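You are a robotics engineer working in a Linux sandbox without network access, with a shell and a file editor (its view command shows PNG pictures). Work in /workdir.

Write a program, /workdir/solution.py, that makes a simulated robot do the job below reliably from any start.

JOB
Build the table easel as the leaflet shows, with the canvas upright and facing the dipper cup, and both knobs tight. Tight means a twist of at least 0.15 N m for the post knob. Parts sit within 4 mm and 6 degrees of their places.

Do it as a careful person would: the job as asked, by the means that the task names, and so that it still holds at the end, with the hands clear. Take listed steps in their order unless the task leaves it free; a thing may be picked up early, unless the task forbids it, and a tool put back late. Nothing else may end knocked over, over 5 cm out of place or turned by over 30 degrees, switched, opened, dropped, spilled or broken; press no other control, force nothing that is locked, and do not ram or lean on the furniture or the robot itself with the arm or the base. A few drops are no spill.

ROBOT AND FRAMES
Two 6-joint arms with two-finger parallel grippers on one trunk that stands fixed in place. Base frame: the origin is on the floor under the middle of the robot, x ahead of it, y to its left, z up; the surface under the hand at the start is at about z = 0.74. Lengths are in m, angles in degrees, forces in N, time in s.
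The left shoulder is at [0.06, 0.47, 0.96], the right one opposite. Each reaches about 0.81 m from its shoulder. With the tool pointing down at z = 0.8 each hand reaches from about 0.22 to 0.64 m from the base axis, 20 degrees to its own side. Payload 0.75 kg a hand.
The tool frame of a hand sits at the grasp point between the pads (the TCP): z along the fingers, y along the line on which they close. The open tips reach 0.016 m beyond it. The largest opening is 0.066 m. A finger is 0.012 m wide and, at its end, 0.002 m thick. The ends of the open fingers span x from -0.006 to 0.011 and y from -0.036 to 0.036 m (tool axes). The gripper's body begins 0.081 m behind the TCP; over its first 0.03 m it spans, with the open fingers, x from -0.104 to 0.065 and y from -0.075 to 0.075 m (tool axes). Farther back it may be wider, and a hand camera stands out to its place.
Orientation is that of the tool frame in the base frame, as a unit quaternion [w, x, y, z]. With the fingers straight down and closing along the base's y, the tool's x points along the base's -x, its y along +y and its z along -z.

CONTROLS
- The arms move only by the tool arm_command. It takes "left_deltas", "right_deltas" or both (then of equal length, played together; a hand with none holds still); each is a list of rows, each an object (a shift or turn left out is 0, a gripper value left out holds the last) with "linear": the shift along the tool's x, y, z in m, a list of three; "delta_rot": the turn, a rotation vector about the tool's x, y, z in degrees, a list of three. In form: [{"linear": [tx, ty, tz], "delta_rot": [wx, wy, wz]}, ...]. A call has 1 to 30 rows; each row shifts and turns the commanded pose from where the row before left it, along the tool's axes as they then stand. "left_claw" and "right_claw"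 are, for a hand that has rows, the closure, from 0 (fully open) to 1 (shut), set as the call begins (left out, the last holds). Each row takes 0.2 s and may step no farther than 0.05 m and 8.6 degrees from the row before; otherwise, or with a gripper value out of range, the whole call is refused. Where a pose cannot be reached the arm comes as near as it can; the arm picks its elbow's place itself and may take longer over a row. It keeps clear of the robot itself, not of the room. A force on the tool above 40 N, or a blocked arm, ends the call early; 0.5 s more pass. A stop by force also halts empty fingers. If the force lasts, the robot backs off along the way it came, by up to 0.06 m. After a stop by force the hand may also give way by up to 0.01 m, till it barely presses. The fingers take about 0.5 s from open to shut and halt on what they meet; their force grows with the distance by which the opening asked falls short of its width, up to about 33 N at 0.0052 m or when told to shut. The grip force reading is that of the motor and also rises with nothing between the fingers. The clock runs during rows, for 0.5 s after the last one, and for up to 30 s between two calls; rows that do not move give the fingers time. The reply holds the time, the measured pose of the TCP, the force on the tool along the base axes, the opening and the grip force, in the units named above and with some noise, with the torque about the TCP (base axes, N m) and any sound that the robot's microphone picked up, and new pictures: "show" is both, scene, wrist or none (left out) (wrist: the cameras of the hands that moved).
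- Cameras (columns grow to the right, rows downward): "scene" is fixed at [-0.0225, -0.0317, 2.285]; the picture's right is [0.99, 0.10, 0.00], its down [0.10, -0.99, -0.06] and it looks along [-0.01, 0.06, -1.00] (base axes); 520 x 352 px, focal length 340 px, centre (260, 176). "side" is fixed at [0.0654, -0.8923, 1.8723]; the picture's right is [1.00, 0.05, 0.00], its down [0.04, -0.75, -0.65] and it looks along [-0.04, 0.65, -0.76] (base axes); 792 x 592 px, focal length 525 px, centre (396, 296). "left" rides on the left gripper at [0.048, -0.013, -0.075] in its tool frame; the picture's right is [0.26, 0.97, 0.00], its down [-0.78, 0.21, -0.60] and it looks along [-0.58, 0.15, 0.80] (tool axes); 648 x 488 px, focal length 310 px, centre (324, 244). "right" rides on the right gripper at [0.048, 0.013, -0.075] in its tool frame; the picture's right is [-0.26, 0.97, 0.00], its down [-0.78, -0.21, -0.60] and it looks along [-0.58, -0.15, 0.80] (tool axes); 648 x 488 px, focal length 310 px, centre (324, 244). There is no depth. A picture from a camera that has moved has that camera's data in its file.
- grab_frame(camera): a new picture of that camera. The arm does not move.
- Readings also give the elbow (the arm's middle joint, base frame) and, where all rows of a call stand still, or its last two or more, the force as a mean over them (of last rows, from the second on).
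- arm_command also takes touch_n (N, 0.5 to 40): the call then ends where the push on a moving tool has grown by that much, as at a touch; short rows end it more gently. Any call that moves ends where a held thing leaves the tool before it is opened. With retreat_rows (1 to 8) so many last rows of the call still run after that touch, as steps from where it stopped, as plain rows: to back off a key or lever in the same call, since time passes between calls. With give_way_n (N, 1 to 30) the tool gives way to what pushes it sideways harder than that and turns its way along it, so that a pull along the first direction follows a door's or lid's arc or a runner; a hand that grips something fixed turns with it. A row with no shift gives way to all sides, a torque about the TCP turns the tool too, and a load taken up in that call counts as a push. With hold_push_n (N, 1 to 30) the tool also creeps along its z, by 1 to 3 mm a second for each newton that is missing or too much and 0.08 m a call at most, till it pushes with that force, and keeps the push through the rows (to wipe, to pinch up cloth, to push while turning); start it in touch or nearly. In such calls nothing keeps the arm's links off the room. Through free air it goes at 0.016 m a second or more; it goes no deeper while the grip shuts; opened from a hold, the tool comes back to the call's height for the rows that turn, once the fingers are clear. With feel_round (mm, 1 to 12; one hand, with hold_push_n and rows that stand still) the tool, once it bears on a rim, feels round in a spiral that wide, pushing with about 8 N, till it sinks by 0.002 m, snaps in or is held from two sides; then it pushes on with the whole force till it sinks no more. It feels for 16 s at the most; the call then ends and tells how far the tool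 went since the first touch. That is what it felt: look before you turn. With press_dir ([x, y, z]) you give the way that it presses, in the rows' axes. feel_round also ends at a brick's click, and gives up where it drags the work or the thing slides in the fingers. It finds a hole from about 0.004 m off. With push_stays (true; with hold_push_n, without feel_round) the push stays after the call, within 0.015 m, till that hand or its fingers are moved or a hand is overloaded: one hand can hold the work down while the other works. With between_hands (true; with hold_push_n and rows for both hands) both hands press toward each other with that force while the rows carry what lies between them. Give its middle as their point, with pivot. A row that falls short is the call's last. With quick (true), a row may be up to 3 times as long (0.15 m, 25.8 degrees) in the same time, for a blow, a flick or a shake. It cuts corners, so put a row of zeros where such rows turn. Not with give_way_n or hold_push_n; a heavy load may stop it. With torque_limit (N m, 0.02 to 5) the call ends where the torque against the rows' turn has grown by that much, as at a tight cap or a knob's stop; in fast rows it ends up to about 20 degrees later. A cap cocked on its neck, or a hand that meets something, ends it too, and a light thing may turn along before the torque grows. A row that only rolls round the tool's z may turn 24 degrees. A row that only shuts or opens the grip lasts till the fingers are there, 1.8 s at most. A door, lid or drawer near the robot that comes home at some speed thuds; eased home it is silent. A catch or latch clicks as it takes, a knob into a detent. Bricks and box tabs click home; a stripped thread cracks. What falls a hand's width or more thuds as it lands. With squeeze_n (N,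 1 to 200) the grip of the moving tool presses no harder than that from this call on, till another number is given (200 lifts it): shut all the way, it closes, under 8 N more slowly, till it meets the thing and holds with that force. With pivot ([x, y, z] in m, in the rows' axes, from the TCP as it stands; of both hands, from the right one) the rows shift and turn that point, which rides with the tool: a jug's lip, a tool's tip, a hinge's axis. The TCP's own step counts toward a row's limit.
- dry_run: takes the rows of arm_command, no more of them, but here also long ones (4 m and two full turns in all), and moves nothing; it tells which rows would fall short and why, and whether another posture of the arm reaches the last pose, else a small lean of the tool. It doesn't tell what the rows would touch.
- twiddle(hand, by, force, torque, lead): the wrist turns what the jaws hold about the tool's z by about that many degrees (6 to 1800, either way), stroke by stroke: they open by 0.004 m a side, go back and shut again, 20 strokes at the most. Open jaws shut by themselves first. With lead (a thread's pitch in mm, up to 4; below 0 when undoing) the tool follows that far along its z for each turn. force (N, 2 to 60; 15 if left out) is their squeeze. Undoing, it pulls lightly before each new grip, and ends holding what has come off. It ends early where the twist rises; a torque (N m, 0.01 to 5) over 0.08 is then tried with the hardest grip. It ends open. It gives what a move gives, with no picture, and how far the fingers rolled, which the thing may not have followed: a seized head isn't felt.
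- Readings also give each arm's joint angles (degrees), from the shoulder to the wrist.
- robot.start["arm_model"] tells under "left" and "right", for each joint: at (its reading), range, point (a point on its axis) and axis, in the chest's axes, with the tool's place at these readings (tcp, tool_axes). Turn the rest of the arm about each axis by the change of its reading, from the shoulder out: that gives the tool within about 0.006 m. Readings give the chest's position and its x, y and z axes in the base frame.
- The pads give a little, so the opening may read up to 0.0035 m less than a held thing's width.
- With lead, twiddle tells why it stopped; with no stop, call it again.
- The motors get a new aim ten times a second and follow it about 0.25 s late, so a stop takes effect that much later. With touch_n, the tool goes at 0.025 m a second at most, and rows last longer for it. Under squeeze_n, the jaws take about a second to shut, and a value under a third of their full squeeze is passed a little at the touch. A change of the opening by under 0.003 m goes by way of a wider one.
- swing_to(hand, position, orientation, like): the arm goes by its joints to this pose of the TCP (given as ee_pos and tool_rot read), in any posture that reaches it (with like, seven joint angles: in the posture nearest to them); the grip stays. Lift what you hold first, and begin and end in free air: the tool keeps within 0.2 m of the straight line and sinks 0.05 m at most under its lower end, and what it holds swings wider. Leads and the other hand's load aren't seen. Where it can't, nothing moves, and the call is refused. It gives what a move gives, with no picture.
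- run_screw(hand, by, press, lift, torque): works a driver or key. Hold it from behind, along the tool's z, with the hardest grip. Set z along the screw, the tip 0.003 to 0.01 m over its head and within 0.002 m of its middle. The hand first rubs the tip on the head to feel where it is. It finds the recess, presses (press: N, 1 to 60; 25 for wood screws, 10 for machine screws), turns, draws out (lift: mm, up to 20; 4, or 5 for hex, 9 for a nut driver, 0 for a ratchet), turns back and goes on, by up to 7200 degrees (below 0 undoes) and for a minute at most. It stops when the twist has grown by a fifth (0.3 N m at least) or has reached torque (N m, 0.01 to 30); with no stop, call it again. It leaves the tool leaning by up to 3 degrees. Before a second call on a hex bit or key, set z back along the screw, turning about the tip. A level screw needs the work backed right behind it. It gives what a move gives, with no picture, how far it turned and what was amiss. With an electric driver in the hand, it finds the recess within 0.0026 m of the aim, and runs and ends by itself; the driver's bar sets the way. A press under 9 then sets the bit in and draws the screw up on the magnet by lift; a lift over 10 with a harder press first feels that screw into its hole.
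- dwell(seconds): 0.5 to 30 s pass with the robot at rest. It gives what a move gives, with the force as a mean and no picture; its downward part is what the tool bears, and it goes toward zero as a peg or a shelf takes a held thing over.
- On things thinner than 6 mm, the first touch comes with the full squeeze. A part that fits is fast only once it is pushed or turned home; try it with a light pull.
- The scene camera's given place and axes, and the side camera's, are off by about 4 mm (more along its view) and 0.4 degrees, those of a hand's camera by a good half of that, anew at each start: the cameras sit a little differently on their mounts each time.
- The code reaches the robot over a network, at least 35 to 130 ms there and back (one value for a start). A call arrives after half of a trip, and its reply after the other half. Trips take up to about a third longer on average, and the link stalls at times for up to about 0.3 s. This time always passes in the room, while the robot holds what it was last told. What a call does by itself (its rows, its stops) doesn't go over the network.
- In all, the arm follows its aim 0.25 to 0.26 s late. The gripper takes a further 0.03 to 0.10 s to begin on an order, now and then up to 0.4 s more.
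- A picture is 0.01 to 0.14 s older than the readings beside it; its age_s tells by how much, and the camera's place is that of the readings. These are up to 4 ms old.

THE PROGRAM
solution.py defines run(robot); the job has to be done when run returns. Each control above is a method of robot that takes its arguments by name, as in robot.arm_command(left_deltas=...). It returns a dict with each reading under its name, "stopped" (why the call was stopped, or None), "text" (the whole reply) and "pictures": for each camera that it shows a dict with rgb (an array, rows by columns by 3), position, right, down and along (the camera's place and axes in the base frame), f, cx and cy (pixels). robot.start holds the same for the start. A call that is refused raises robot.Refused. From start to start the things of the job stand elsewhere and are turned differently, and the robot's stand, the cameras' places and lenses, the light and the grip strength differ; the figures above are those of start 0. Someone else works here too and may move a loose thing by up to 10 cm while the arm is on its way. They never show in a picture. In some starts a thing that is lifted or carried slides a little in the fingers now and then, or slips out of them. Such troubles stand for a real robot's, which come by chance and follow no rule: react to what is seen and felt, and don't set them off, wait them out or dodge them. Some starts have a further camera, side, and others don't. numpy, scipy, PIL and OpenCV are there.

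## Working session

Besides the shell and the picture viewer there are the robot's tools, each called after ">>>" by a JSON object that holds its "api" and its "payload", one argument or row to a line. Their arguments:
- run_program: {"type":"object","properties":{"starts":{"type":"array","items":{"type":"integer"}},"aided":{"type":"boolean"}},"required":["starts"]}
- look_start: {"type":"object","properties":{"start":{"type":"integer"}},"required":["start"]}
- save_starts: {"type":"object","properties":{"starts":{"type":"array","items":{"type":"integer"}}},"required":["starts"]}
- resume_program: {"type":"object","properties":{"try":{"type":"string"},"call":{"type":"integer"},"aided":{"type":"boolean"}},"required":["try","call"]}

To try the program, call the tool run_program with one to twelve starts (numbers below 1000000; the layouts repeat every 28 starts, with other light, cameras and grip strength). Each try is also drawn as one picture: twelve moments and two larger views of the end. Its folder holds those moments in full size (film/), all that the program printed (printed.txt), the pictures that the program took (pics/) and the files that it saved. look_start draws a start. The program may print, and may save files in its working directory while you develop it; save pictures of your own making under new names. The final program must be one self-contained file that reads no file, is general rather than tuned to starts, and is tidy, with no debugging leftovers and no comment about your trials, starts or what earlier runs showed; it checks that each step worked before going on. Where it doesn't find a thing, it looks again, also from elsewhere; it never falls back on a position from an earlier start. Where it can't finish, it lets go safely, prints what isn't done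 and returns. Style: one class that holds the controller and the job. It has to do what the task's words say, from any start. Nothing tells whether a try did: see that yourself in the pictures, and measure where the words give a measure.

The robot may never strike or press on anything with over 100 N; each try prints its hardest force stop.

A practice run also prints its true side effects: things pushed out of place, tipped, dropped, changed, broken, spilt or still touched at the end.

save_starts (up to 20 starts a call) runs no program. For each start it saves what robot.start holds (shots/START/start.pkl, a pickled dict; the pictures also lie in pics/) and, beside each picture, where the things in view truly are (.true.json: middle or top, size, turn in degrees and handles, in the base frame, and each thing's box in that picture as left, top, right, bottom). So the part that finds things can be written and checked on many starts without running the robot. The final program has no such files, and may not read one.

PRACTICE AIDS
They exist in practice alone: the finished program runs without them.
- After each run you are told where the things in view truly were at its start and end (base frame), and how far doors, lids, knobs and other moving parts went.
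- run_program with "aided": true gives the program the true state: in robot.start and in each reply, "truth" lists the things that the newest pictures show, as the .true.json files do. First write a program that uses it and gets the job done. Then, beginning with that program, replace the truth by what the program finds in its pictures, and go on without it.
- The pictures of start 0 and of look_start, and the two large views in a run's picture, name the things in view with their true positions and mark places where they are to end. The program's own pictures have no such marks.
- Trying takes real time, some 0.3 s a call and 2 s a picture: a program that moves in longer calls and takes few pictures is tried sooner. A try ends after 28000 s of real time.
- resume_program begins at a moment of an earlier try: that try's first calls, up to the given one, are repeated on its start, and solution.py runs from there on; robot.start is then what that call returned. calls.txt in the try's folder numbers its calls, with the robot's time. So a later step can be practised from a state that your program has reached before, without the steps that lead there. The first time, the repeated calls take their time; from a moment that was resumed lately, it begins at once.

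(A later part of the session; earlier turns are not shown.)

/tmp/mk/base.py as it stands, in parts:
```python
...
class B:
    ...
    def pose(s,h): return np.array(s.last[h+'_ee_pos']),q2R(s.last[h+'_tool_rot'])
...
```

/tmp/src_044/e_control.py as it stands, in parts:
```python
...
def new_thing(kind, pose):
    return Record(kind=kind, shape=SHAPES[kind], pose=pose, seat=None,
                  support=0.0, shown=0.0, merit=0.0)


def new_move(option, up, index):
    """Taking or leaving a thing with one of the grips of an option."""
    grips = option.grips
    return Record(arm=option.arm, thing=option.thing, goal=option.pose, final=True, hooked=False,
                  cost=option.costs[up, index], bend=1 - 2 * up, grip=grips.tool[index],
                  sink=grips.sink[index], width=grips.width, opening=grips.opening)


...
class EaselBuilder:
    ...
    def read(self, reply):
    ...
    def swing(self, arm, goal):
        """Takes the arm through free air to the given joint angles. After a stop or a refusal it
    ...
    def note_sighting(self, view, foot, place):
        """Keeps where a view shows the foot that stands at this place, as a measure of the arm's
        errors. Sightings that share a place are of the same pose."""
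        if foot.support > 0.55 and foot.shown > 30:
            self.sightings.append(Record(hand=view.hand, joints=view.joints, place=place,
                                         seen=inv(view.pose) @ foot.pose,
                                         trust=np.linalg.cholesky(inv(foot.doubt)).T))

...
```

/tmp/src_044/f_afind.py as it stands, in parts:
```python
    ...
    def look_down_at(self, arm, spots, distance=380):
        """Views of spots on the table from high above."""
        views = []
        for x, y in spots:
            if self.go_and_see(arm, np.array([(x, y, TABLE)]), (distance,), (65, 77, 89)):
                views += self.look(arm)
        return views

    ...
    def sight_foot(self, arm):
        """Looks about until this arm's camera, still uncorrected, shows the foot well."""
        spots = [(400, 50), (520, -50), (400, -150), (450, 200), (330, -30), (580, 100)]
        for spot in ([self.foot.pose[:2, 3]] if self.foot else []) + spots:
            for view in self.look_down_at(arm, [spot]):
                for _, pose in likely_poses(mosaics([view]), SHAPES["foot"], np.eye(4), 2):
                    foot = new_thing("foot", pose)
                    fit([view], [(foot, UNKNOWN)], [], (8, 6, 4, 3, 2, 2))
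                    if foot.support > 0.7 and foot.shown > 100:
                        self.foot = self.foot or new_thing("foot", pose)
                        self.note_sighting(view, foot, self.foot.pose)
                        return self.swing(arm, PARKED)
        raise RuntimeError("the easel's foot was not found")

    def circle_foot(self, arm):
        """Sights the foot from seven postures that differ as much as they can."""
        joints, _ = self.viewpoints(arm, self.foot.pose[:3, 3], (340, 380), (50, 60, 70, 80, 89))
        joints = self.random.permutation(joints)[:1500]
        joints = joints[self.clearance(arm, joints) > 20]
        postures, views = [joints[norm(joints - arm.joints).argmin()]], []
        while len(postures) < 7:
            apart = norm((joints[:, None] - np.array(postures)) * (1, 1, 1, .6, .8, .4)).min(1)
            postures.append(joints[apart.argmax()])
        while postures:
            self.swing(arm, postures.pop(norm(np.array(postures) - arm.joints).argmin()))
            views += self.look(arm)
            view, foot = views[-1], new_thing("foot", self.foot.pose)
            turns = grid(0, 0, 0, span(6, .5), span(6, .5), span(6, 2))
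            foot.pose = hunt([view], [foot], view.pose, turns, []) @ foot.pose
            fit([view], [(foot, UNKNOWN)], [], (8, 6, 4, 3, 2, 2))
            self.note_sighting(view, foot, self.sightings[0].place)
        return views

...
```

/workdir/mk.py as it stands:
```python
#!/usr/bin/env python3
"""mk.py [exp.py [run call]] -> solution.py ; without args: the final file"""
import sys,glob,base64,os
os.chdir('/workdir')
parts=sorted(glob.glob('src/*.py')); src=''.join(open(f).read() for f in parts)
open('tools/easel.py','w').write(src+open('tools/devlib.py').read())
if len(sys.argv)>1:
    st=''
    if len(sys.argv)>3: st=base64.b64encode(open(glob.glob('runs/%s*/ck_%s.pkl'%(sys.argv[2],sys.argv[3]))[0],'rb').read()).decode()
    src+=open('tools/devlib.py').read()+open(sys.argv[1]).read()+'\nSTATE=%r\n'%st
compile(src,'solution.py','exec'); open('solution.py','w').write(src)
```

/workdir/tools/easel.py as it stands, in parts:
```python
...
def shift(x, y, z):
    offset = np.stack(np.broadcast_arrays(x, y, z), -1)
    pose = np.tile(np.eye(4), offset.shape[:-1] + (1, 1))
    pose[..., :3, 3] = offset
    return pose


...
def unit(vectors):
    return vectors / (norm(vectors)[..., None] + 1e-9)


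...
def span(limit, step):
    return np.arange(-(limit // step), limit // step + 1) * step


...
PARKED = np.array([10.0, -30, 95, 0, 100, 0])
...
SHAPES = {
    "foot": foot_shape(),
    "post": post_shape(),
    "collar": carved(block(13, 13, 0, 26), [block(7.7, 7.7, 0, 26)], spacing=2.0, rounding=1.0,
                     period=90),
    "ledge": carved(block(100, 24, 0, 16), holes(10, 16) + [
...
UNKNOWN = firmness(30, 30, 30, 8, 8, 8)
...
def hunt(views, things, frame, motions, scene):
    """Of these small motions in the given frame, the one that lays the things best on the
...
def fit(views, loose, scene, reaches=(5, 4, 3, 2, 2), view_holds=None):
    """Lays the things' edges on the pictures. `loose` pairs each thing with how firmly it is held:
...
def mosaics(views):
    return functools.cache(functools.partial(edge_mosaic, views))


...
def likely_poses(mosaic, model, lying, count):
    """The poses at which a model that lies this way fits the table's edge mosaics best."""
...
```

```bash
cd /workdir; cat /tmp/ed1.py; cat > /tmp/e50.py <<'EOF'
exec(open('/tmp/ed1.py').read())
f='src/f_afind.py'
s=open(f).read()
a=s.index('        for spot in ([self.foot.pose[:2, 3]] if self.foot else []) + spots:')
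b=s.index('    def circle_foot')
s=s[:a]+'''        matches = [(0, None, None, None)]
        for spot in ([self.foot.pose[:2, 3]] if self.foot else []) + spots:
            for view in self.look_down_at(arm, [spot]):
                for _, place in likely_poses(mosaics([view]), SHAPES["foot"], np.eye(4), 2):
                    foot = foot_in_view(view, place)
                    matches.append((foot.support * min(foot.shown / 100, 1), view, foot, place))
            merit, view, foot, place = max(matches, key=first)
            if merit > 0.75:
                break
        if merit < 0.6:
            raise RuntimeError("the easel's foot was not found")
        self.foot = self.foot or new_thing("foot", place)
        self.note_sighting(view, foot, self.foot.pose)
        self.swing(arm, PARKED)

'''+s[b:]
old='''            foot.pose = hunt([view], [foot], view.pose, turns, []) @ foot.pose
            fit([view], [(foot, UNKNOWN)], [], (8, 6, 4, 3, 2, 2))
'''
assert old in s
s=s.replace(old,'''            foot = foot_in_view(view, hunt([view], [foot], view.pose, turns, []) @ foot.pose)
''')
open(f,'w').write(s)
f='src/e_control.py'
s=open(f).read()
old='def new_move(option, up, index):'
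s=s.replace(old,'''def foot_in_view(view, pose):
    """The foot as a view shows it at about this pose, or somewhat nearer or farther."""
    sight = unit((pose - view.pose)[:3, 3])
    feet = [new_thing("foot", shift(*sight * depth) @ pose) for depth in span(30, 15)]
    for foot in feet:
        fit([view], [(foot, UNKNOWN)], [], (8, 6, 4, 3, 2, 2))
    return max(feet, key=lambda foot: foot.support)


'''+old,1)
open(f,'w').write(s)
EOF
python3 /tmp/e50.py; cat /tmp/bg.sh; cat mkx.sh; cat vm; cat vm2; grep -c " ok " /tmp/bg.out; grep -v " ok " /tmp/bg.out
```

```text
import re
def sub(f,a,b,n=1):
    s=open(f).read(); assert s.count(a)>=1,(f,a); open(f,'w').write(s.replace(a,b,n))
def between(f,a,b,new):
    s=open(f).read(); i=s.index(a); j=s.index(b,i) if b else len(s); open(f,'w').write(s[:i]+new+s[j:])
#!/bin/bash
export OMP_NUM_THREADS=1 OPENBLAS_NUM_THREADS=1
cd /workdir
for s in "$@"; do for k in $(seq 0 27); do nice -n 19 ./py tools/mock2.py $k:$s 2>&1 | cut -c1-260; done; done
#!/bin/bash
cd /workdir; f=$1; shift; cat exp/common.py exp/$f.py > /tmp/exp.py; ./mk.py /tmp/exp.py "$@"
#!/bin/bash
export OMP_NUM_THREADS=1 OPENBLAS_NUM_THREADS=1
echo "$@" | tr ' ' '\n' | timeout 560 xargs -P2 -n1 /workdir/py /workdir/tools/mock.py 2>&1 | sort -n
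#!/bin/bash
# vm2 layout:seed ... ; mock with co-worker and slips
export OMP_NUM_THREADS=1 OPENBLAS_NUM_THREADS=1
echo "$@" | tr ' ' '\n' | xargs -P2 -n1 /workdir/py /workdir/tools/mock2.py 2>&1
45
```

```bash
cd /workdir; cat src/g_handle.py
```

```text
    # ------------------------------------------------------------ taking and leaving

    def reach(self, move):
        """Brings the hand to the thing as planned, after a look from close by."""
        arm, thing = move.arm, move.thing
        if not self.other(arm).load:
            self.swing(self.other(arm), PARKED)
        self.set_jaws(arm, move.opening)
        self.swing(arm, self.solve(arm, way_out(thing.pose @ move.grip, LIFT), move.bend))
        self.locate(thing, self.look(arm))
        goal = shift(0, 0, -move.sink) @ thing.pose @ move.grip
        self.glide(arm, way_out(goal, LIFT))
        self.glide(arm, shift(0, 0, 6) @ goal, 6)
        self.settle(arm, goal, tolerance=1)

    def take(self, move):
        arm, thing = move.arm, move.thing
        self.reach(move)
        arm.move, move.origin = move, thing.pose
        self.set_jaws(arm, 0)
        if not -3.5 < arm.opening + 1 - move.width < (3.5 if move.final else 9):
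            self.release(move, LIFT)
            raise LookupError(f"the fingers missed the {thing.kind}", thing)
        arm.load, arm.hold = thing, inv(move.grip)

    def release(self, move, rise):
        """Eases off if the hand presses, opens the fingers and takes the hand away."""
        arm, move.arm.load = move.arm, None
        if arm.push > TOUCH:
            self.glide(arm, self.tool(arm, (arm.joints + arm.target) / 2))
        self.set_jaws(arm, move.opening)
        self.glide(arm, way_out(self.tool(arm, arm.target), rise), 8)

    def lift(self, arm):
        self.glide(arm, shift(0, 0, LIFT) @ self.tool(arm, arm.target), 5)

    def put_down(self, move, spot):
        """Carries the thing to a spot and leaves it there as it stood when it was taken."""
        arm, thing, goal = move.arm, move.thing, spot @ inv(move.arm.hold)
        self.swing(arm, self.solve(arm, shift(0, 0, LIFT) @ goal))
        if thing.kind not in LOOSE:
            self.settle(arm, shift(0, 0, 22) @ goal, arm.hold[None, :3, 3])
        self.feel_down(arm, goal, (15, 9, 5, 2, 0))
        thing.pose = spot
        self.release(move, LIFT)
        self.locate(thing, self.look(arm))

    def relay(self, move):
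        """Brings a part to another spot on the table."""
        if move.hooked:
            self.draw_out(move)
        else:
            self.take(move)
            self.lift(move.arm)
            self.put_down(move, move.goal)

    def set_upright(self, part):
        give, take = self.plan_handover(part)
        self.take(give)
        self.lift(give.arm)
        self.swing(give.arm, self.solve(give.arm, give.goal @ give.grip))
        self.take(take)
        take.origin = take.goal
        self.release(give, LIFT)
        self.swing(give.arm, PARKED)
        self.put_down(take, take.goal)

    def draw_out(self, move):
        """Hooks a bar that cannot be gripped where it lies, draws it out and finds it again."""
        arm, pull = move.arm, move.goal @ inv(move.thing.pose)
        self.reach(move)
        self.feel_down(arm, self.tool(arm, arm.target), (-5, -7, -9, -11))
        self.glide(arm, pull @ self.tool(arm, arm.target), 3)
        self.release(move, LIFT)
        self.seek(move.thing)

    def drag(self, move):
        """Slides the foot along its path and looks where it has got to."""
        arm = move.arm
        self.take(move)
        tools = move.path @ move.grip
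        for some in np.array_split(tools[1:], len(tools) // 6 + 1):
            self.follow(arm, np.vstack([self.line(arm, a, b, 8) for a, b in
                                        zip([self.tool(arm, arm.target), *some], some)]))
        self.foot.pose = on_table(*self.foot.pose[:2, 3], heading(self.foot.pose))
        self.release(move, LIFT)
        self.view_foot(arm)

    def view_foot(self, arm):
        corners = apply(self.foot.pose, grid((-100, 100), (-70, 70), PLATE + 1))
        self.go_and_see(arm, corners, (280, 320), (55, 70, 85))
        views = self.look(arm)
        self.locate(self.foot, views)
        self.learn_from_easel(views)

    def see_load(self, arm, views):
        """Finds how the load lies between the pads, where it can slide and swing but not askew.
        Gives how firmly they hold it."""
        load, pad = arm.load, self.tool(arm) @ shift(*PAD)
        ideal = self.tool(arm) @ inv(arm.move.grip)
        slid = untwist(inv(pad) @ load.pose @ inv(ideal) @ pad) * (1, 0, 1, 0, 1, 0)
        load.pose = pad @ twist(slid) @ inv(pad) @ ideal
        firm = BETWEEN_PADS @ carried_over(inv(load.pose) @ pad)
        before = load.pose
        fit(views, [(load, firm)], self.things, (6, 4, 3, 2))
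        if load.support < 0.8:
            unmoved = load.support + 0.08, load.pose
            load.pose, slides = before, grid(span(10, 1), 0, span(10, 1), 0, span(14, 1), 0)
            load.pose = hunt(views, [load], pad, slides, self.things) @ before
            fit(views, [(load, firm)], self.things, (6, 4, 3, 2))
            _, load.pose = max(unmoved, (load.support, load.pose), key=first)
        return firm

    def mounted(self, *kinds):
        return [step.part for step in self.steps
                if step.part and (step.kind in kinds or not kinds)]

    def measure(self, watchers):
        """Finds how the load lies in the first watcher's hand and how the easel stands, as that
        hand sees them. False if the easel does not show where it should."""
        arm, views = watchers[0], self.look(*watchers)
        for count in range(1, len(views) + 1):
            easel_shows = self.fit_easel(views, (arm.load, self.see_load(arm, views[:count])))
        arm.hold = inv(self.tool(arm)) @ arm.load.pose
        return easel_shows

    def fit_easel(self, views, *others):
        """Finds the foot, the mounted parts and the other things, as the first camera sees them.
        False if the easel does not show where it should."""
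        easel, sideways = [self.foot, *self.mounted()], grid(span(6, .5), span(6, .5), 0, 0, 0, 0)
        before = on_table(*self.foot.pose[:2, 3], heading(self.foot.pose))
        self.set_easel(before)
        self.set_easel(hunt(views[:1], easel, views[0].pose, sideways, self.things) @ before)
        in_sight = easel + [thing for thing, _ in others]
        for view in views[1:]:
            view.pose = inv(hunt([view], in_sight, view.pose, sideways, self.things)) @ view.pose
        loose = [(self.foot, ON_SITE)] + [(part, MOUNTED) for part in easel[1:]]
        fit(views, loose + list(others), self.things, view_holds=[STEADY, ADRIFT][:len(views)])
        shows = np.average([p.support for p in easel], weights=[p.shown + 0.1 for p in easel]) > 0.4
        if not shows:
            self.set_easel(before)
        return shows

    def set_easel(self, pose):
        self.foot.pose = pose
        for part in self.mounted():
            part.pose = pose @ part.seat

    # ------------------------------------------------------------ mounting

    def guides(self, step):
        """The things that the part of this step fits into or onto."""
        if step.kind in ("post", "cup"):
            return [self.foot]
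        if step.kind == "canvas":
            return self.mounted("ledge")
        return [post for post in self.mounted("post") if abs(step.seat - post.seat)[0, 3] < 99]

    def on_the_way(self, step, seat, height):
        """The pose of the part at this height over its seat, in line with its guides."""
        pose = shift(0, 0, height) @ seat
        places, offsets = [], []
        for guide in self.guides(step):
            ideal = np.eye(4) if guide is self.foot else guide.seat
            spots = self.fitting_points(step, pose)
            if guide.kind == "post":
                spots = np.array([[*ideal[:2, 3], min(pose[2, 3], STUD_TOP)]])
            places.append(spots)
            offsets.append(apply(inv(self.foot.pose) @ guide.pose @ inv(ideal), spots) - spots)
        places, offsets = np.vstack(places), np.vstack(offsets)
        arms = places[:, 0] - places[:, 0].mean()
        yaw = np.degrees(arms @ offsets[:, 1] / (arms @ arms + 1))
        return self.foot.pose @ shift(*offsets.mean(0)) @ pose @ turn(Z, yaw)

    @staticmethod
    def fitting_points(step, pose):
        """Where the underside of the part meets its guides."""
        x, y = FITS.get(step.kind, (0, 0))
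        return apply(pose @ shift(0, 10 * (step.kind == "ledge"), 0), grid((-x, x), (-y, y), 0))

    def height_over(self, step, seat, part):
        """How high the part's highest fitting point stands over its seat."""
        return self.fitting_points(step, inv(self.foot.pose @ seat) @ part.pose)[:, Z].max()

    def mount(self, step, move):
        """Carries the part over its seat, lowers it home and sees that it stays there.
        False if it finds no way in and has been put back."""
        arm, part = move.arm, move.thing
        seat = step.seat @ turn(Z, 90 * np.round(heading(inv(self.foot.pose) @ move.goal) / 90))

        def tool_at(height):
            return self.on_the_way(step, seat, height) @ inv(arm.hold)

        if step.kind == "knob":
            seat = seat @ turn(Z, STROKE / 2 + SIDE[arm.hand] * self.solve(arm, tool_at(0))[5])
        for _ in range(2):
            self.swing(arm, self.solve(arm, tool_at(step.rise)))
            watchers = self.post_watchers(arm, step, seat, tool_at)
            if self.measure(watchers) and self.insert(step, seat, watchers, tool_at):
                break
            self.glide(arm, tool_at(step.rise))
            self.swing(arm, self.solve(arm, shift(0, 0, LIFT) @ move.origin @ move.grip))
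            self.seek(self.foot)
        else:
            self.put_down(move, move.origin)
            return False
        if step.kind == "knob":
            self.tighten(move, self.on_the_way(step, seat, 3) @ move.grip)
        self.release(move, step.rise)
        self.confirm(step, part, seat, watchers)
        return True

    def post_watchers(self, arm, step, seat, tool_at):
        """Brings the other hand's camera to where it sees the fit from another side, if it can.
        Gives the arms that watch."""
        helper = self.other(arm)
        stroke = self.solve(arm, np.array([tool_at(h) for h in np.linspace(0, step.rise, 5)]))
        if step.kind == "knob":
            stroke = np.vstack([stroke, stroke[1] - grid(0, 0, 0, 0, 0, range(0, 360, 20))])
        mouth = self.fitting_points(step, self.on_the_way(step, seat, step.entry))
        sight = unit(mouth.mean(0) - (tool_at(step.entry) @ CAMERA[arm.hand])[:3, 3])
        watching = self.go_and_see(helper, np.vstack([mouth + (0, 0, 2), mouth + (0, 0, 8)]),
                                   np.array([130, 170, 220, 280]) + norm(mouth[0] - mouth[-1]) / 2,
                                   (15, 25, 35, 45), sight, self.body(arm, stroke).reshape(-1, 4))
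        return [arm, helper][:1 + watching]

    def insert(self, step, seat, watchers, tool_at):
        """Tries the measured place and others round it. False if the part is still in the hand
        and not home; one that slips out here may well have fallen home."""
        arm, asides = watchers[0], sorted(1.2 * grid(span(1, 1), span(1, 1), 0), key=norm)
        with contextlib.suppress(LookupError):
            self.glide(arm, tool_at(step.rise))
            for aside in (shift(*aside) for aside in asides[:1] + asides):
                self.glide(arm, tool_at(step.entry + 7), 6)
                self.measure(watchers)
                points = self.fitting_points(step, arm.hold)
                self.settle(arm, aside @ tool_at(step.entry + 2), points)
                if self.lower(step, seat, watchers, lambda height: aside @ tool_at(height)):
                    return True
        return not arm.load

    def lower(self, step, seat, watchers, tool_at):
        """Lowers the part into its fit, and on as far as it slides. False if it stays caught at the
        mouth."""
        arm, inside = watchers[0], step.inside

        def sinks_to(height, pace, play):
            self.glide(arm, tool_at(height), pace)
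            for radius in (2.5, 5):
                if step.kind != "knob" and self.height_over(step, seat, arm.load) > height + play:
                    self.rub(arm, tool_at(height), self.fitting_points(step, arm.hold), radius)
            return self.height_over(step, seat, arm.load) <= height + play

        sinks_to(inside, 1.5, 3.8)
        self.measure(watchers)
        if self.height_over(step, seat, arm.load) > inside + 3.8:
            return False
        for height in np.linspace(inside, step.home, int((inside - step.home + 31) / 32) + 1)[1:]:
            if not sinks_to(height, 5, 7):
                break
        return True

    def confirm(self, step, part, seat, watchers):
        """Sees that the part is on its seat, if need be from a second place."""
        step.part, part.seat = part, seat
        for again in (False, True):
            if again:
                self.set_easel(self.foot.pose)
                self.park()
                watchers = watchers[:1]
                self.go_and_see(watchers[0], apply(part.pose, part.shape.points[::9]), (220, 260),
                                (30, 45, 60))
            views = self.look(*watchers)
            if self.fit_easel(views) and part.support > 0.45:
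                return self.learn_from_easel(views)
        step.part = part.seat = None
        raise LookupError(f"the {part.kind} is not on its seat", part)

    # ------------------------------------------------------------ screwing

    def tighten(self, move, goal):
        """Screws the knob down its stud, stroke by stroke, until it resists as a tight one does.
        A stroke that meets resistance long before the thread's end is taken back."""
        arm, total, greatest, firm_strokes = move.arm, 0, 0, 0
        centred = arm.load and norm((arm.hold - inv(move.grip))[:2, 3]) < 2.5
        arm.load = None
        for stroke in range(18):
            if stroke or not centred:
                self.regrip(move, goal)
            turned, greatest = self.wind(arm, brisk=total < FREE_THREAD - 1 and greatest < 0.15)
            if greatest > FIRM and total + turned < FREE_THREAD / 2:
                self.roll(arm, -turned, pace=12)
                continue
            total, firm_strokes = total + turned, firm_strokes + (greatest > FIRM)
            if greatest > TIGHT or firm_strokes > 1:
                return
        raise RuntimeError("a knob does not become tight")

    def regrip(self, move, goal):
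        """Opens, winds the wrist back above the knob and closes on it again."""
        arm = move.arm
        self.set_jaws(arm, 44)
        self.glide(arm, shift(0, 0, 10) @ self.tool(arm, arm.target), 5)
        self.roll(arm, SIDE[arm.hand] * (self.solve(arm, goal) - arm.target)[5])
        self.settle(arm, goal, tolerance=1)
        self.set_jaws(arm, 0)
        if abs(arm.opening + 1 - SCREWING.width) > 3:
            self.release(move, LIFT)
            raise LookupError("the knob is not on its stud", move.thing)

    def wind(self, arm, brisk):
        """One stroke of the wrist: in one go while the thread runs free, else in steps that get
        shorter as the twist grows. Gives the angle turned and the greatest twist."""
        start = arm.target[5]
        greatest = felt = stalled = 0
        if brisk:
            self.roll(arm, STROKE, pace=12, torque_limit=0.1)
        while abs(arm.target[5] - start) < STROKE - 10 and greatest < TIGHT and stalled < 20:
            degrees = np.clip((TIGHT - felt) / 0.01, 3, 18)
            replies = [self.roll(arm, degrees, pace=10)]
            axis = self.tool(arm)[:3, Z]
            while len(replies) < (3 if -axis @ replies[0][arm.hand + "_wrist_torque"] > 0.1 else 1):
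                replies.append(self.robot.dwell(seconds=0.5))
            felt = -axis @ np.mean([reply[arm.hand + "_wrist_torque"] for reply in replies], axis=0)
            stalled = stalled + degrees if greatest > max(felt, 0.12) else 0
            greatest = max(greatest, felt)
        return abs(arm.target[5] - start), greatest
```

```bash
cd /workdir; cat src/f_plan.py
```

```text
    # ------------------------------------------------------------ choosing grips

    def rate(self, arm, thing, pose, rise, grips, scene, wanted=True):
        """The cost of each wanted grip, with the wrist bent either way, for taking or leaving the
        thing at this pose by a vertical stroke of `rise`. Infinite where it cannot be done."""
        cost = np.full((2, len(grips.tool)), np.inf)
        up, index = np.nonzero(np.broadcast_to(wanted, cost.shape))
        heights = np.linspace(0, rise, int(rise / 30) + 2)
        stroke = (shift(0, 0, heights) @ pose)[:, None] @ grips.tool[index]
        away = way_out(stroke[0], rise)
        tools = np.concatenate([stroke, [(stroke[0] + away) / 2, away]])
        joints = self.solve(arm, tools, 1 - 2 * up)
        room = slack(joints).min(0)
        usable = (room > grips.margin) & (np.ptp(joints, axis=0).max(-1) < 90)
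        if usable.any():
            joints, room = joints[:, usable], room[usable]
            gap = self.clearance(arm, joints, grips.opening, without(scene, thing),
                                 self.parked_partner(arm))
            hand = moved_balls(self.tool(arm, joints[0]), hand_balls(arm.hand, grips.opening))
            fingers, palm = (gaps(balls, [Record(shape=thing.shape, pose=pose)])
                             for balls in np.split(hand, [2 * len(FINGER_BALLS)], axis=1))
            tight = np.min([gap.min(0) - grips.berth, gap[-1] - 8, 2 * fingers - 2, palm - 3], 0)
            cost[up[usable], index[usable]] = (
                np.where(tight > grips.margin, 0, np.inf) + 3 * np.maximum(8 - tight, 0)
                + np.maximum(14 - room, 0) + 10 * np.maximum(3 - np.minimum(tight, room), 0)
                + 0.4 * np.maximum(55 - joints[..., 2].min(0), 0))
        return cost

    def options(self, thing, poses, rise, grips, scene, wanted=True):
        """For each arm and each of the poses that it can serve, the costs of the grips there."""
        options = []
        for arm, pose in itertools.product(self.arms.values(), poses):
            costs = grips.cost + self.rate(arm, thing, pose, rise, grips, scene, wanted)
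            options.append(Record(arm=arm, thing=thing, pose=pose, grips=grips, costs=costs))
        return [option for option in options if np.isfinite(option.costs).any()]

    def seat_options(self, step, part, scene):
        turns = range(0, 360, max(90, part.shape.period))
        poses = self.site @ step.seat @ turn(Z, turns)
        return self.options(part, poses, step.rise, MOUNTING_GRIPS[step.kind], scene)

    def best_move(self, thing, options, pose, scene, few=False):
        """The best of the options, or of a few of the better ones, that also lets the hand take or
        leave the thing at this pose."""
        moves = []
        for arm in self.arms.values():
            own = [option for option in options if option.arm is arm]
            if not own:
                continue
            costs = np.array([option.costs for option in own])
            promise = costs.min(0) + self.random.uniform(0, 30, costs.shape[1:])
            wanted = promise < (np.sort(promise, axis=None)[24] if few else np.inf)
            costs += self.rate(arm, thing, pose, LIFT, own[0].grips, scene, wanted)
            k, up, index = np.unravel_index(costs.argmin(), costs.shape)
            moves.append(new_move(own[k], up, index))
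            moves[-1].thing, moves[-1].cost = thing, costs.min()
        return cheapest(move for move in moves if move.cost < np.inf)

    def taking_options(self, part):
        """The ways to take a part from where it lies: awkward ones only if there is no good one."""
        options = self.options(part, [part.pose], LIFT, GRIPS[part.kind], self.things)
        if any(option.costs.min() < 45 for option in options):
            return options
        grips = AWKWARD_GRIPS[part.kind]
        room = gap_to(part, without(self.things, part) + [PLATFORM], part.pose @ grips.pulled)
        wanted = room > min(4, room.max() - 2)
        return self.options(part, [part.pose], LIFT, grips, self.things, wanted) or options

    def scene_at(self, step):
        """The things as they will stand when this step begins."""
        earlier = list(itertools.takewhile(lambda other: other is not step, self.steps))
        gone = {"foot"} | {other.kind for other in earlier}
        return ([thing for thing in self.things if thing.kind not in gone]
                + [new_thing("foot", self.site)]
                + [new_thing(other.kind, self.site @ other.seat) for other in earlier])

    def candidates(self, step):
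        """The parts that are left for a step, first the one that lies on the side of its seat."""
        parts = [thing for thing in self.things if thing.kind == step.kind and thing.seat is None]
        return sorted(parts, key=lambda part: part.pose[1, 3] * step.seat[0, 3])

    def free_spots(self, part, taboo):
        """Poses on the table with room round the part, the handier ones mostly first."""
        x, y, yaw = grid(range(250, 610, 25), span(450, 25), range(0, 360, 30)).T
        effort = norm(np.c_[x, y] - (part.pose[:2, 3] + self.site[:2, 3]) / 2)
        order = np.argsort(effort + self.random.uniform(0, 250, len(x)))
        others = [*without(self.things, part), *self.no_ground(0), *taboo]
        for some in np.array_split(order, 50):
            poses = on_table(x[some], y[some], yaw[some])
            yield from poses[gap_to(part, others, poses) > 22]

    def move_aside(self, part, step, taboo=()):
        """A move to a free spot on the table: one from which the part can go straight to the seat
        of this step, or else one that is halfway there. A bar with no sure grip is hooked."""
        taking, future, moves = self.taking_options(part), self.scene_at(step), []
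        if part.kind in HOOKS and all(option.costs.min() > 70 for option in taking):
            move = self.plan_hook(part)
            if move:
                return move
        onward = self.seat_options(step, part, future)
        for spot in itertools.islice(self.free_spots(part, taboo), 600 if taking else 0):
            move = self.best_move(part, taking, spot, self.things, few=True)
            if move:
                later = self.best_move(part, onward, spot, future, few=True)
                move.goal, move.final, move.halfway = spot, False, not later
                move.cost += later.cost if later else 200 + norm(spot[:2, 3] - self.site[:2, 3]) / 2
                moves.append(move)
                if sum(not other.halfway for other in moves) == 10:
                    break
        return cheapest(moves)

    def plan_hook(self, bar):
        """A move that sets the fingertips into a hole of a bar and draws it toward the middle of
        the table."""
        others = without(self.things, bar)
        needed = min(10, gap_to(bar, others) - 1)
        for length, aside in grid((50, 30), (0, -30, 30)):
            goal = shift(np.copysign(length, 430 - bar.pose[X, 3]), aside, 0) @ bar.pose
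            if gap_to(bar, others, goal) > needed:
                options = self.options(bar, [goal], LIFT, HOOKS[bar.kind], self.things)
                move = self.best_move(bar, options, bar.pose, self.things)
                if move:
                    move.final, move.hooked = False, True
                    return move
        return None

    def straight_move(self, step, parts, scene):
        onward = self.seat_options(step, parts[0], scene)
        return cheapest(self.best_move(part, onward, part.pose, scene) for part in parts)

    def plan_in_one_go(self, step, parts):
        """The move for a part that cannot be set down on the way. If the arm would have to stretch
        too far, it comes in lower, between the posts."""
        for limit in itertools.count(35, 8):
            move = self.straight_move(step, parts, self.things)
            if (move and move.cost < limit) or step.rise < step.entry + 60:
                return move
            step.rise -= 15

    def plan(self, step):
        """The next move for a step: to the seat if that can be done, else to a better spot."""
        parts = self.candidates(step)
        if step.kind not in LOOSE:
            return self.plan_in_one_go(step, parts)
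        moves = itertools.chain((self.straight_move(step, [part], self.things) for part in parts),
                                (self.move_aside(part, step) for part in parts))
        return next(filter(None, moves), None)

    def plan_handover(self, part):
        """Two moves that set a fallen part upright: one hand takes it as it lies and holds it out,
        the other takes it over and leaves it on a free spot."""
        spots = sample(self.free_spots(part, ()), 80)
        giving = all_moves(self.options(part, [part.pose], LIFT, fallen_grips(part), self.things))
        taking = all_moves(self.options(part, spots, LIFT, GRIPS[part.kind], self.things))
        pairs = [pair for arm in self.arms.values() for pair in itertools.product(
            (move for move in giving if move.arm is arm),
            sample((move for move in taking if move.arm is not arm), 300))]
        pairs.sort(key=lambda pair: pair[0].cost + pair[1].cost + self.random.uniform(0, 30))
        for give, take in itertools.islice(filter(hands_apart, pairs), 100):
            meeting = self.meeting_pose(give, take)
            if meeting is not None:
                give.goal = meeting
                return give, take
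        raise RuntimeError(f"the {part.kind} lies rolled over and cannot be set upright")

    def meeting_pose(self, *moves):
        """A low pose in the air at which both hands can hold the thing with these grips."""
        part = moves[0].thing
        places = self.random.uniform((280, -200, 840), (520, 200, 1120), (6000, 3))
        poses = shift(*places[places[:, Z].argsort()].T)
        poses[:, :3, :3] = Rotation.from_quat(self.random.normal(0, 1, (6000, 4))).as_matrix()
        others, strokes = without(self.things, part), []
        for move in moves:
            tools = np.stack([poses @ move.grip, way_out(poses @ move.grip, LIFT)], 1)
            strokes.append(self.solve(move.arm, tools, move.bend))
        strokes = np.stack(strokes, 1)
        usable = ((slack(strokes) > 12) & (strokes[..., 2] > 55)).all((1, 2))
        usable &= (np.ptp(strokes, axis=2) < 40).all((1, 2))
        for pose, joints in zip(poses[usable], strokes[usable]):
            bodies, room = [], [gap_to(part, others, pose)]
            for move, own in zip(moves, joints):
                bodies.append(self.body(move.arm, own, move.opening))
                room.append(self.clearance(move.arm, own, move.opening, others,
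                                           self.parked_partner(move.arm)))
            room.append(gaps_between(bodies[0], bodies[1].reshape(-1, 4)) + 15)
            if np.hstack(room).min() > 20:
                return pose
        return None

    # ------------------------------------------------------------ planning the foot's place

    def loose_parts(self):
        return [thing for thing in self.things if thing.kind in LOOSE and thing.seat is None]

    def foot_path(self, site):
        """Poses that take the foot to the site clear of what must stay and past few loose parts,
        and the cost of that."""
        loose = self.loose_parts()
        fixed = without(self.things, self.foot, *loose) + self.no_ground(20)
        start, end = self.foot.pose[:2, 3], site[:2, 3]
        short = wrap(heading(site) - heading(self.foot.pose))
        margin = min(12, gap_to(self.foot, fixed) - 1)
        progress, best = np.linspace(0, 1, 25), (None, np.inf)
        for sweep, detour, turning in itertools.product(
                {short, short - np.copysign(360 * (abs(short) > 120), short)},
                grid(span(40, 40), span(40, 40)), ((0, 1), (0, .5), (.5, 1), (.4, .6))):
            places = (start + progress[:, None] * (end - start)
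                      + (1 - abs(2 * progress[:, None] - 1)) * detour)
            yaws = heading(self.foot.pose) + np.interp(progress, turning, (0, sweep))
            path = on_table(*places.T, yaws)
            cost = 0.3 * norm(detour) + 0.1 * abs(sweep) - 5 * np.ptp(turning)
            if cost < best[1]:
                room = gap_to(self.foot, fixed, path).min()
                if room > margin:
                    cost += 2 * max(20 - room, 0) + 25 * len(self.swept(path, loose))
                    best = min(best, (path, cost), key=second)
        return best

    def swept(self, path, parts):
        foot = new_thing("foot", np.eye(4))
        return [part for part in parts if gap_to(part, [foot], inv(path) @ part.pose).min() < 14]

    def choose_site(self):
        """A place for the easel that both hands reach, and that the posts and the canvas can be
        brought to in one go."""
        fixed = without(self.things, self.foot, *self.loose_parts()) + self.no_ground(20)
        offsets = grid(span(40, 20), span(60, 20), span(15, 15))
        sites = on_table(*(offsets + SITE).T)
        room = gap_to(self.foot, fixed, sites)
        cost = norm(offsets) + 3 * np.maximum(35 - room, 0)
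        best = (np.inf, None)
        for i in np.argsort(cost)[:40]:
            if cost[i] < best[0]:
                self.site = sites[i]
                moves = [self.straight_move(step, self.candidates(step), self.scene_at(step))
                         for step in self.steps if step.kind not in LOOSE]
                if all(moves) and self.foot_path(self.site)[0] is not None:
                    strain = sum(max(move.cost - 30, 0) for move in moves)
                    best = min(best, (cost[i] + 3 * strain, self.site), key=first)
        self.site = best[1]
        if self.site is None:
            raise RuntimeError("there is no place to build the easel")

    def plan_clearing(self, step, path):
        """A move that takes the part for a step out of the foot's way, or to a spot from which it
        can go straight to its seat. None if there is no need or no good way yet."""
        part = self.candidates(step)[0]
        swept = self.swept(path, [part])
        if not swept and (step.prepared or self.straight_move(step, [part], self.scene_at(step))):
            step.prepared = True
            return None
        move = self.move_aside(part, step, [new_thing("foot", pose) for pose in path[::-3]])
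        return move if move and (swept or move.cost < 160) else None

    def plan_drag(self, path):
        """The grip that takes the foot farthest along its path, with the part that it covers."""
        grips, moves = GRIPS["foot"], []
        for arm in self.arms.values():
            costs, joints = grips.cost, None
            for count, pose in enumerate(path, 1):
                before, joints = joints, np.array([self.solve(arm, pose @ grips.tool, bend)
                                                   for bend in (1, -1)])
                going = np.isfinite(costs) & (count == 1 or abs(joints - before).max(-1) < 40)
                costs = np.maximum(costs, grips.cost + self.rate(
                    arm, self.foot, pose, LIFT, grips, self.things, going))
                if np.isinf(costs).all():
                    break
                option = Record(arm=arm, thing=self.foot, pose=pose, grips=grips,
                                costs=costs - 5 * count - 30 * (count == len(path)))
                moves.append(new_move(option, *np.unravel_index(costs.argmin(), costs.shape)))
                moves[-1].path = path[:count]
        return cheapest(move for move in moves if len(move.path) > 2)
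```

```bash
cd /workdir; ./mk.py; ./vm 13 20; ./mkx.sh full; rm -rf /tmp/src_045; cp -r src /tmp/src_045; df -h /workdir | tail -1
```

```text
13 ok 706 calls 1646 s  routes 65 tries 707 cpu 15
20 ok 705 calls 1637 s seek hook clamp [591.  89.] routes 65 tries 716 cpu 18
/dev/vda        252G  4.2G   77G   6% /
```

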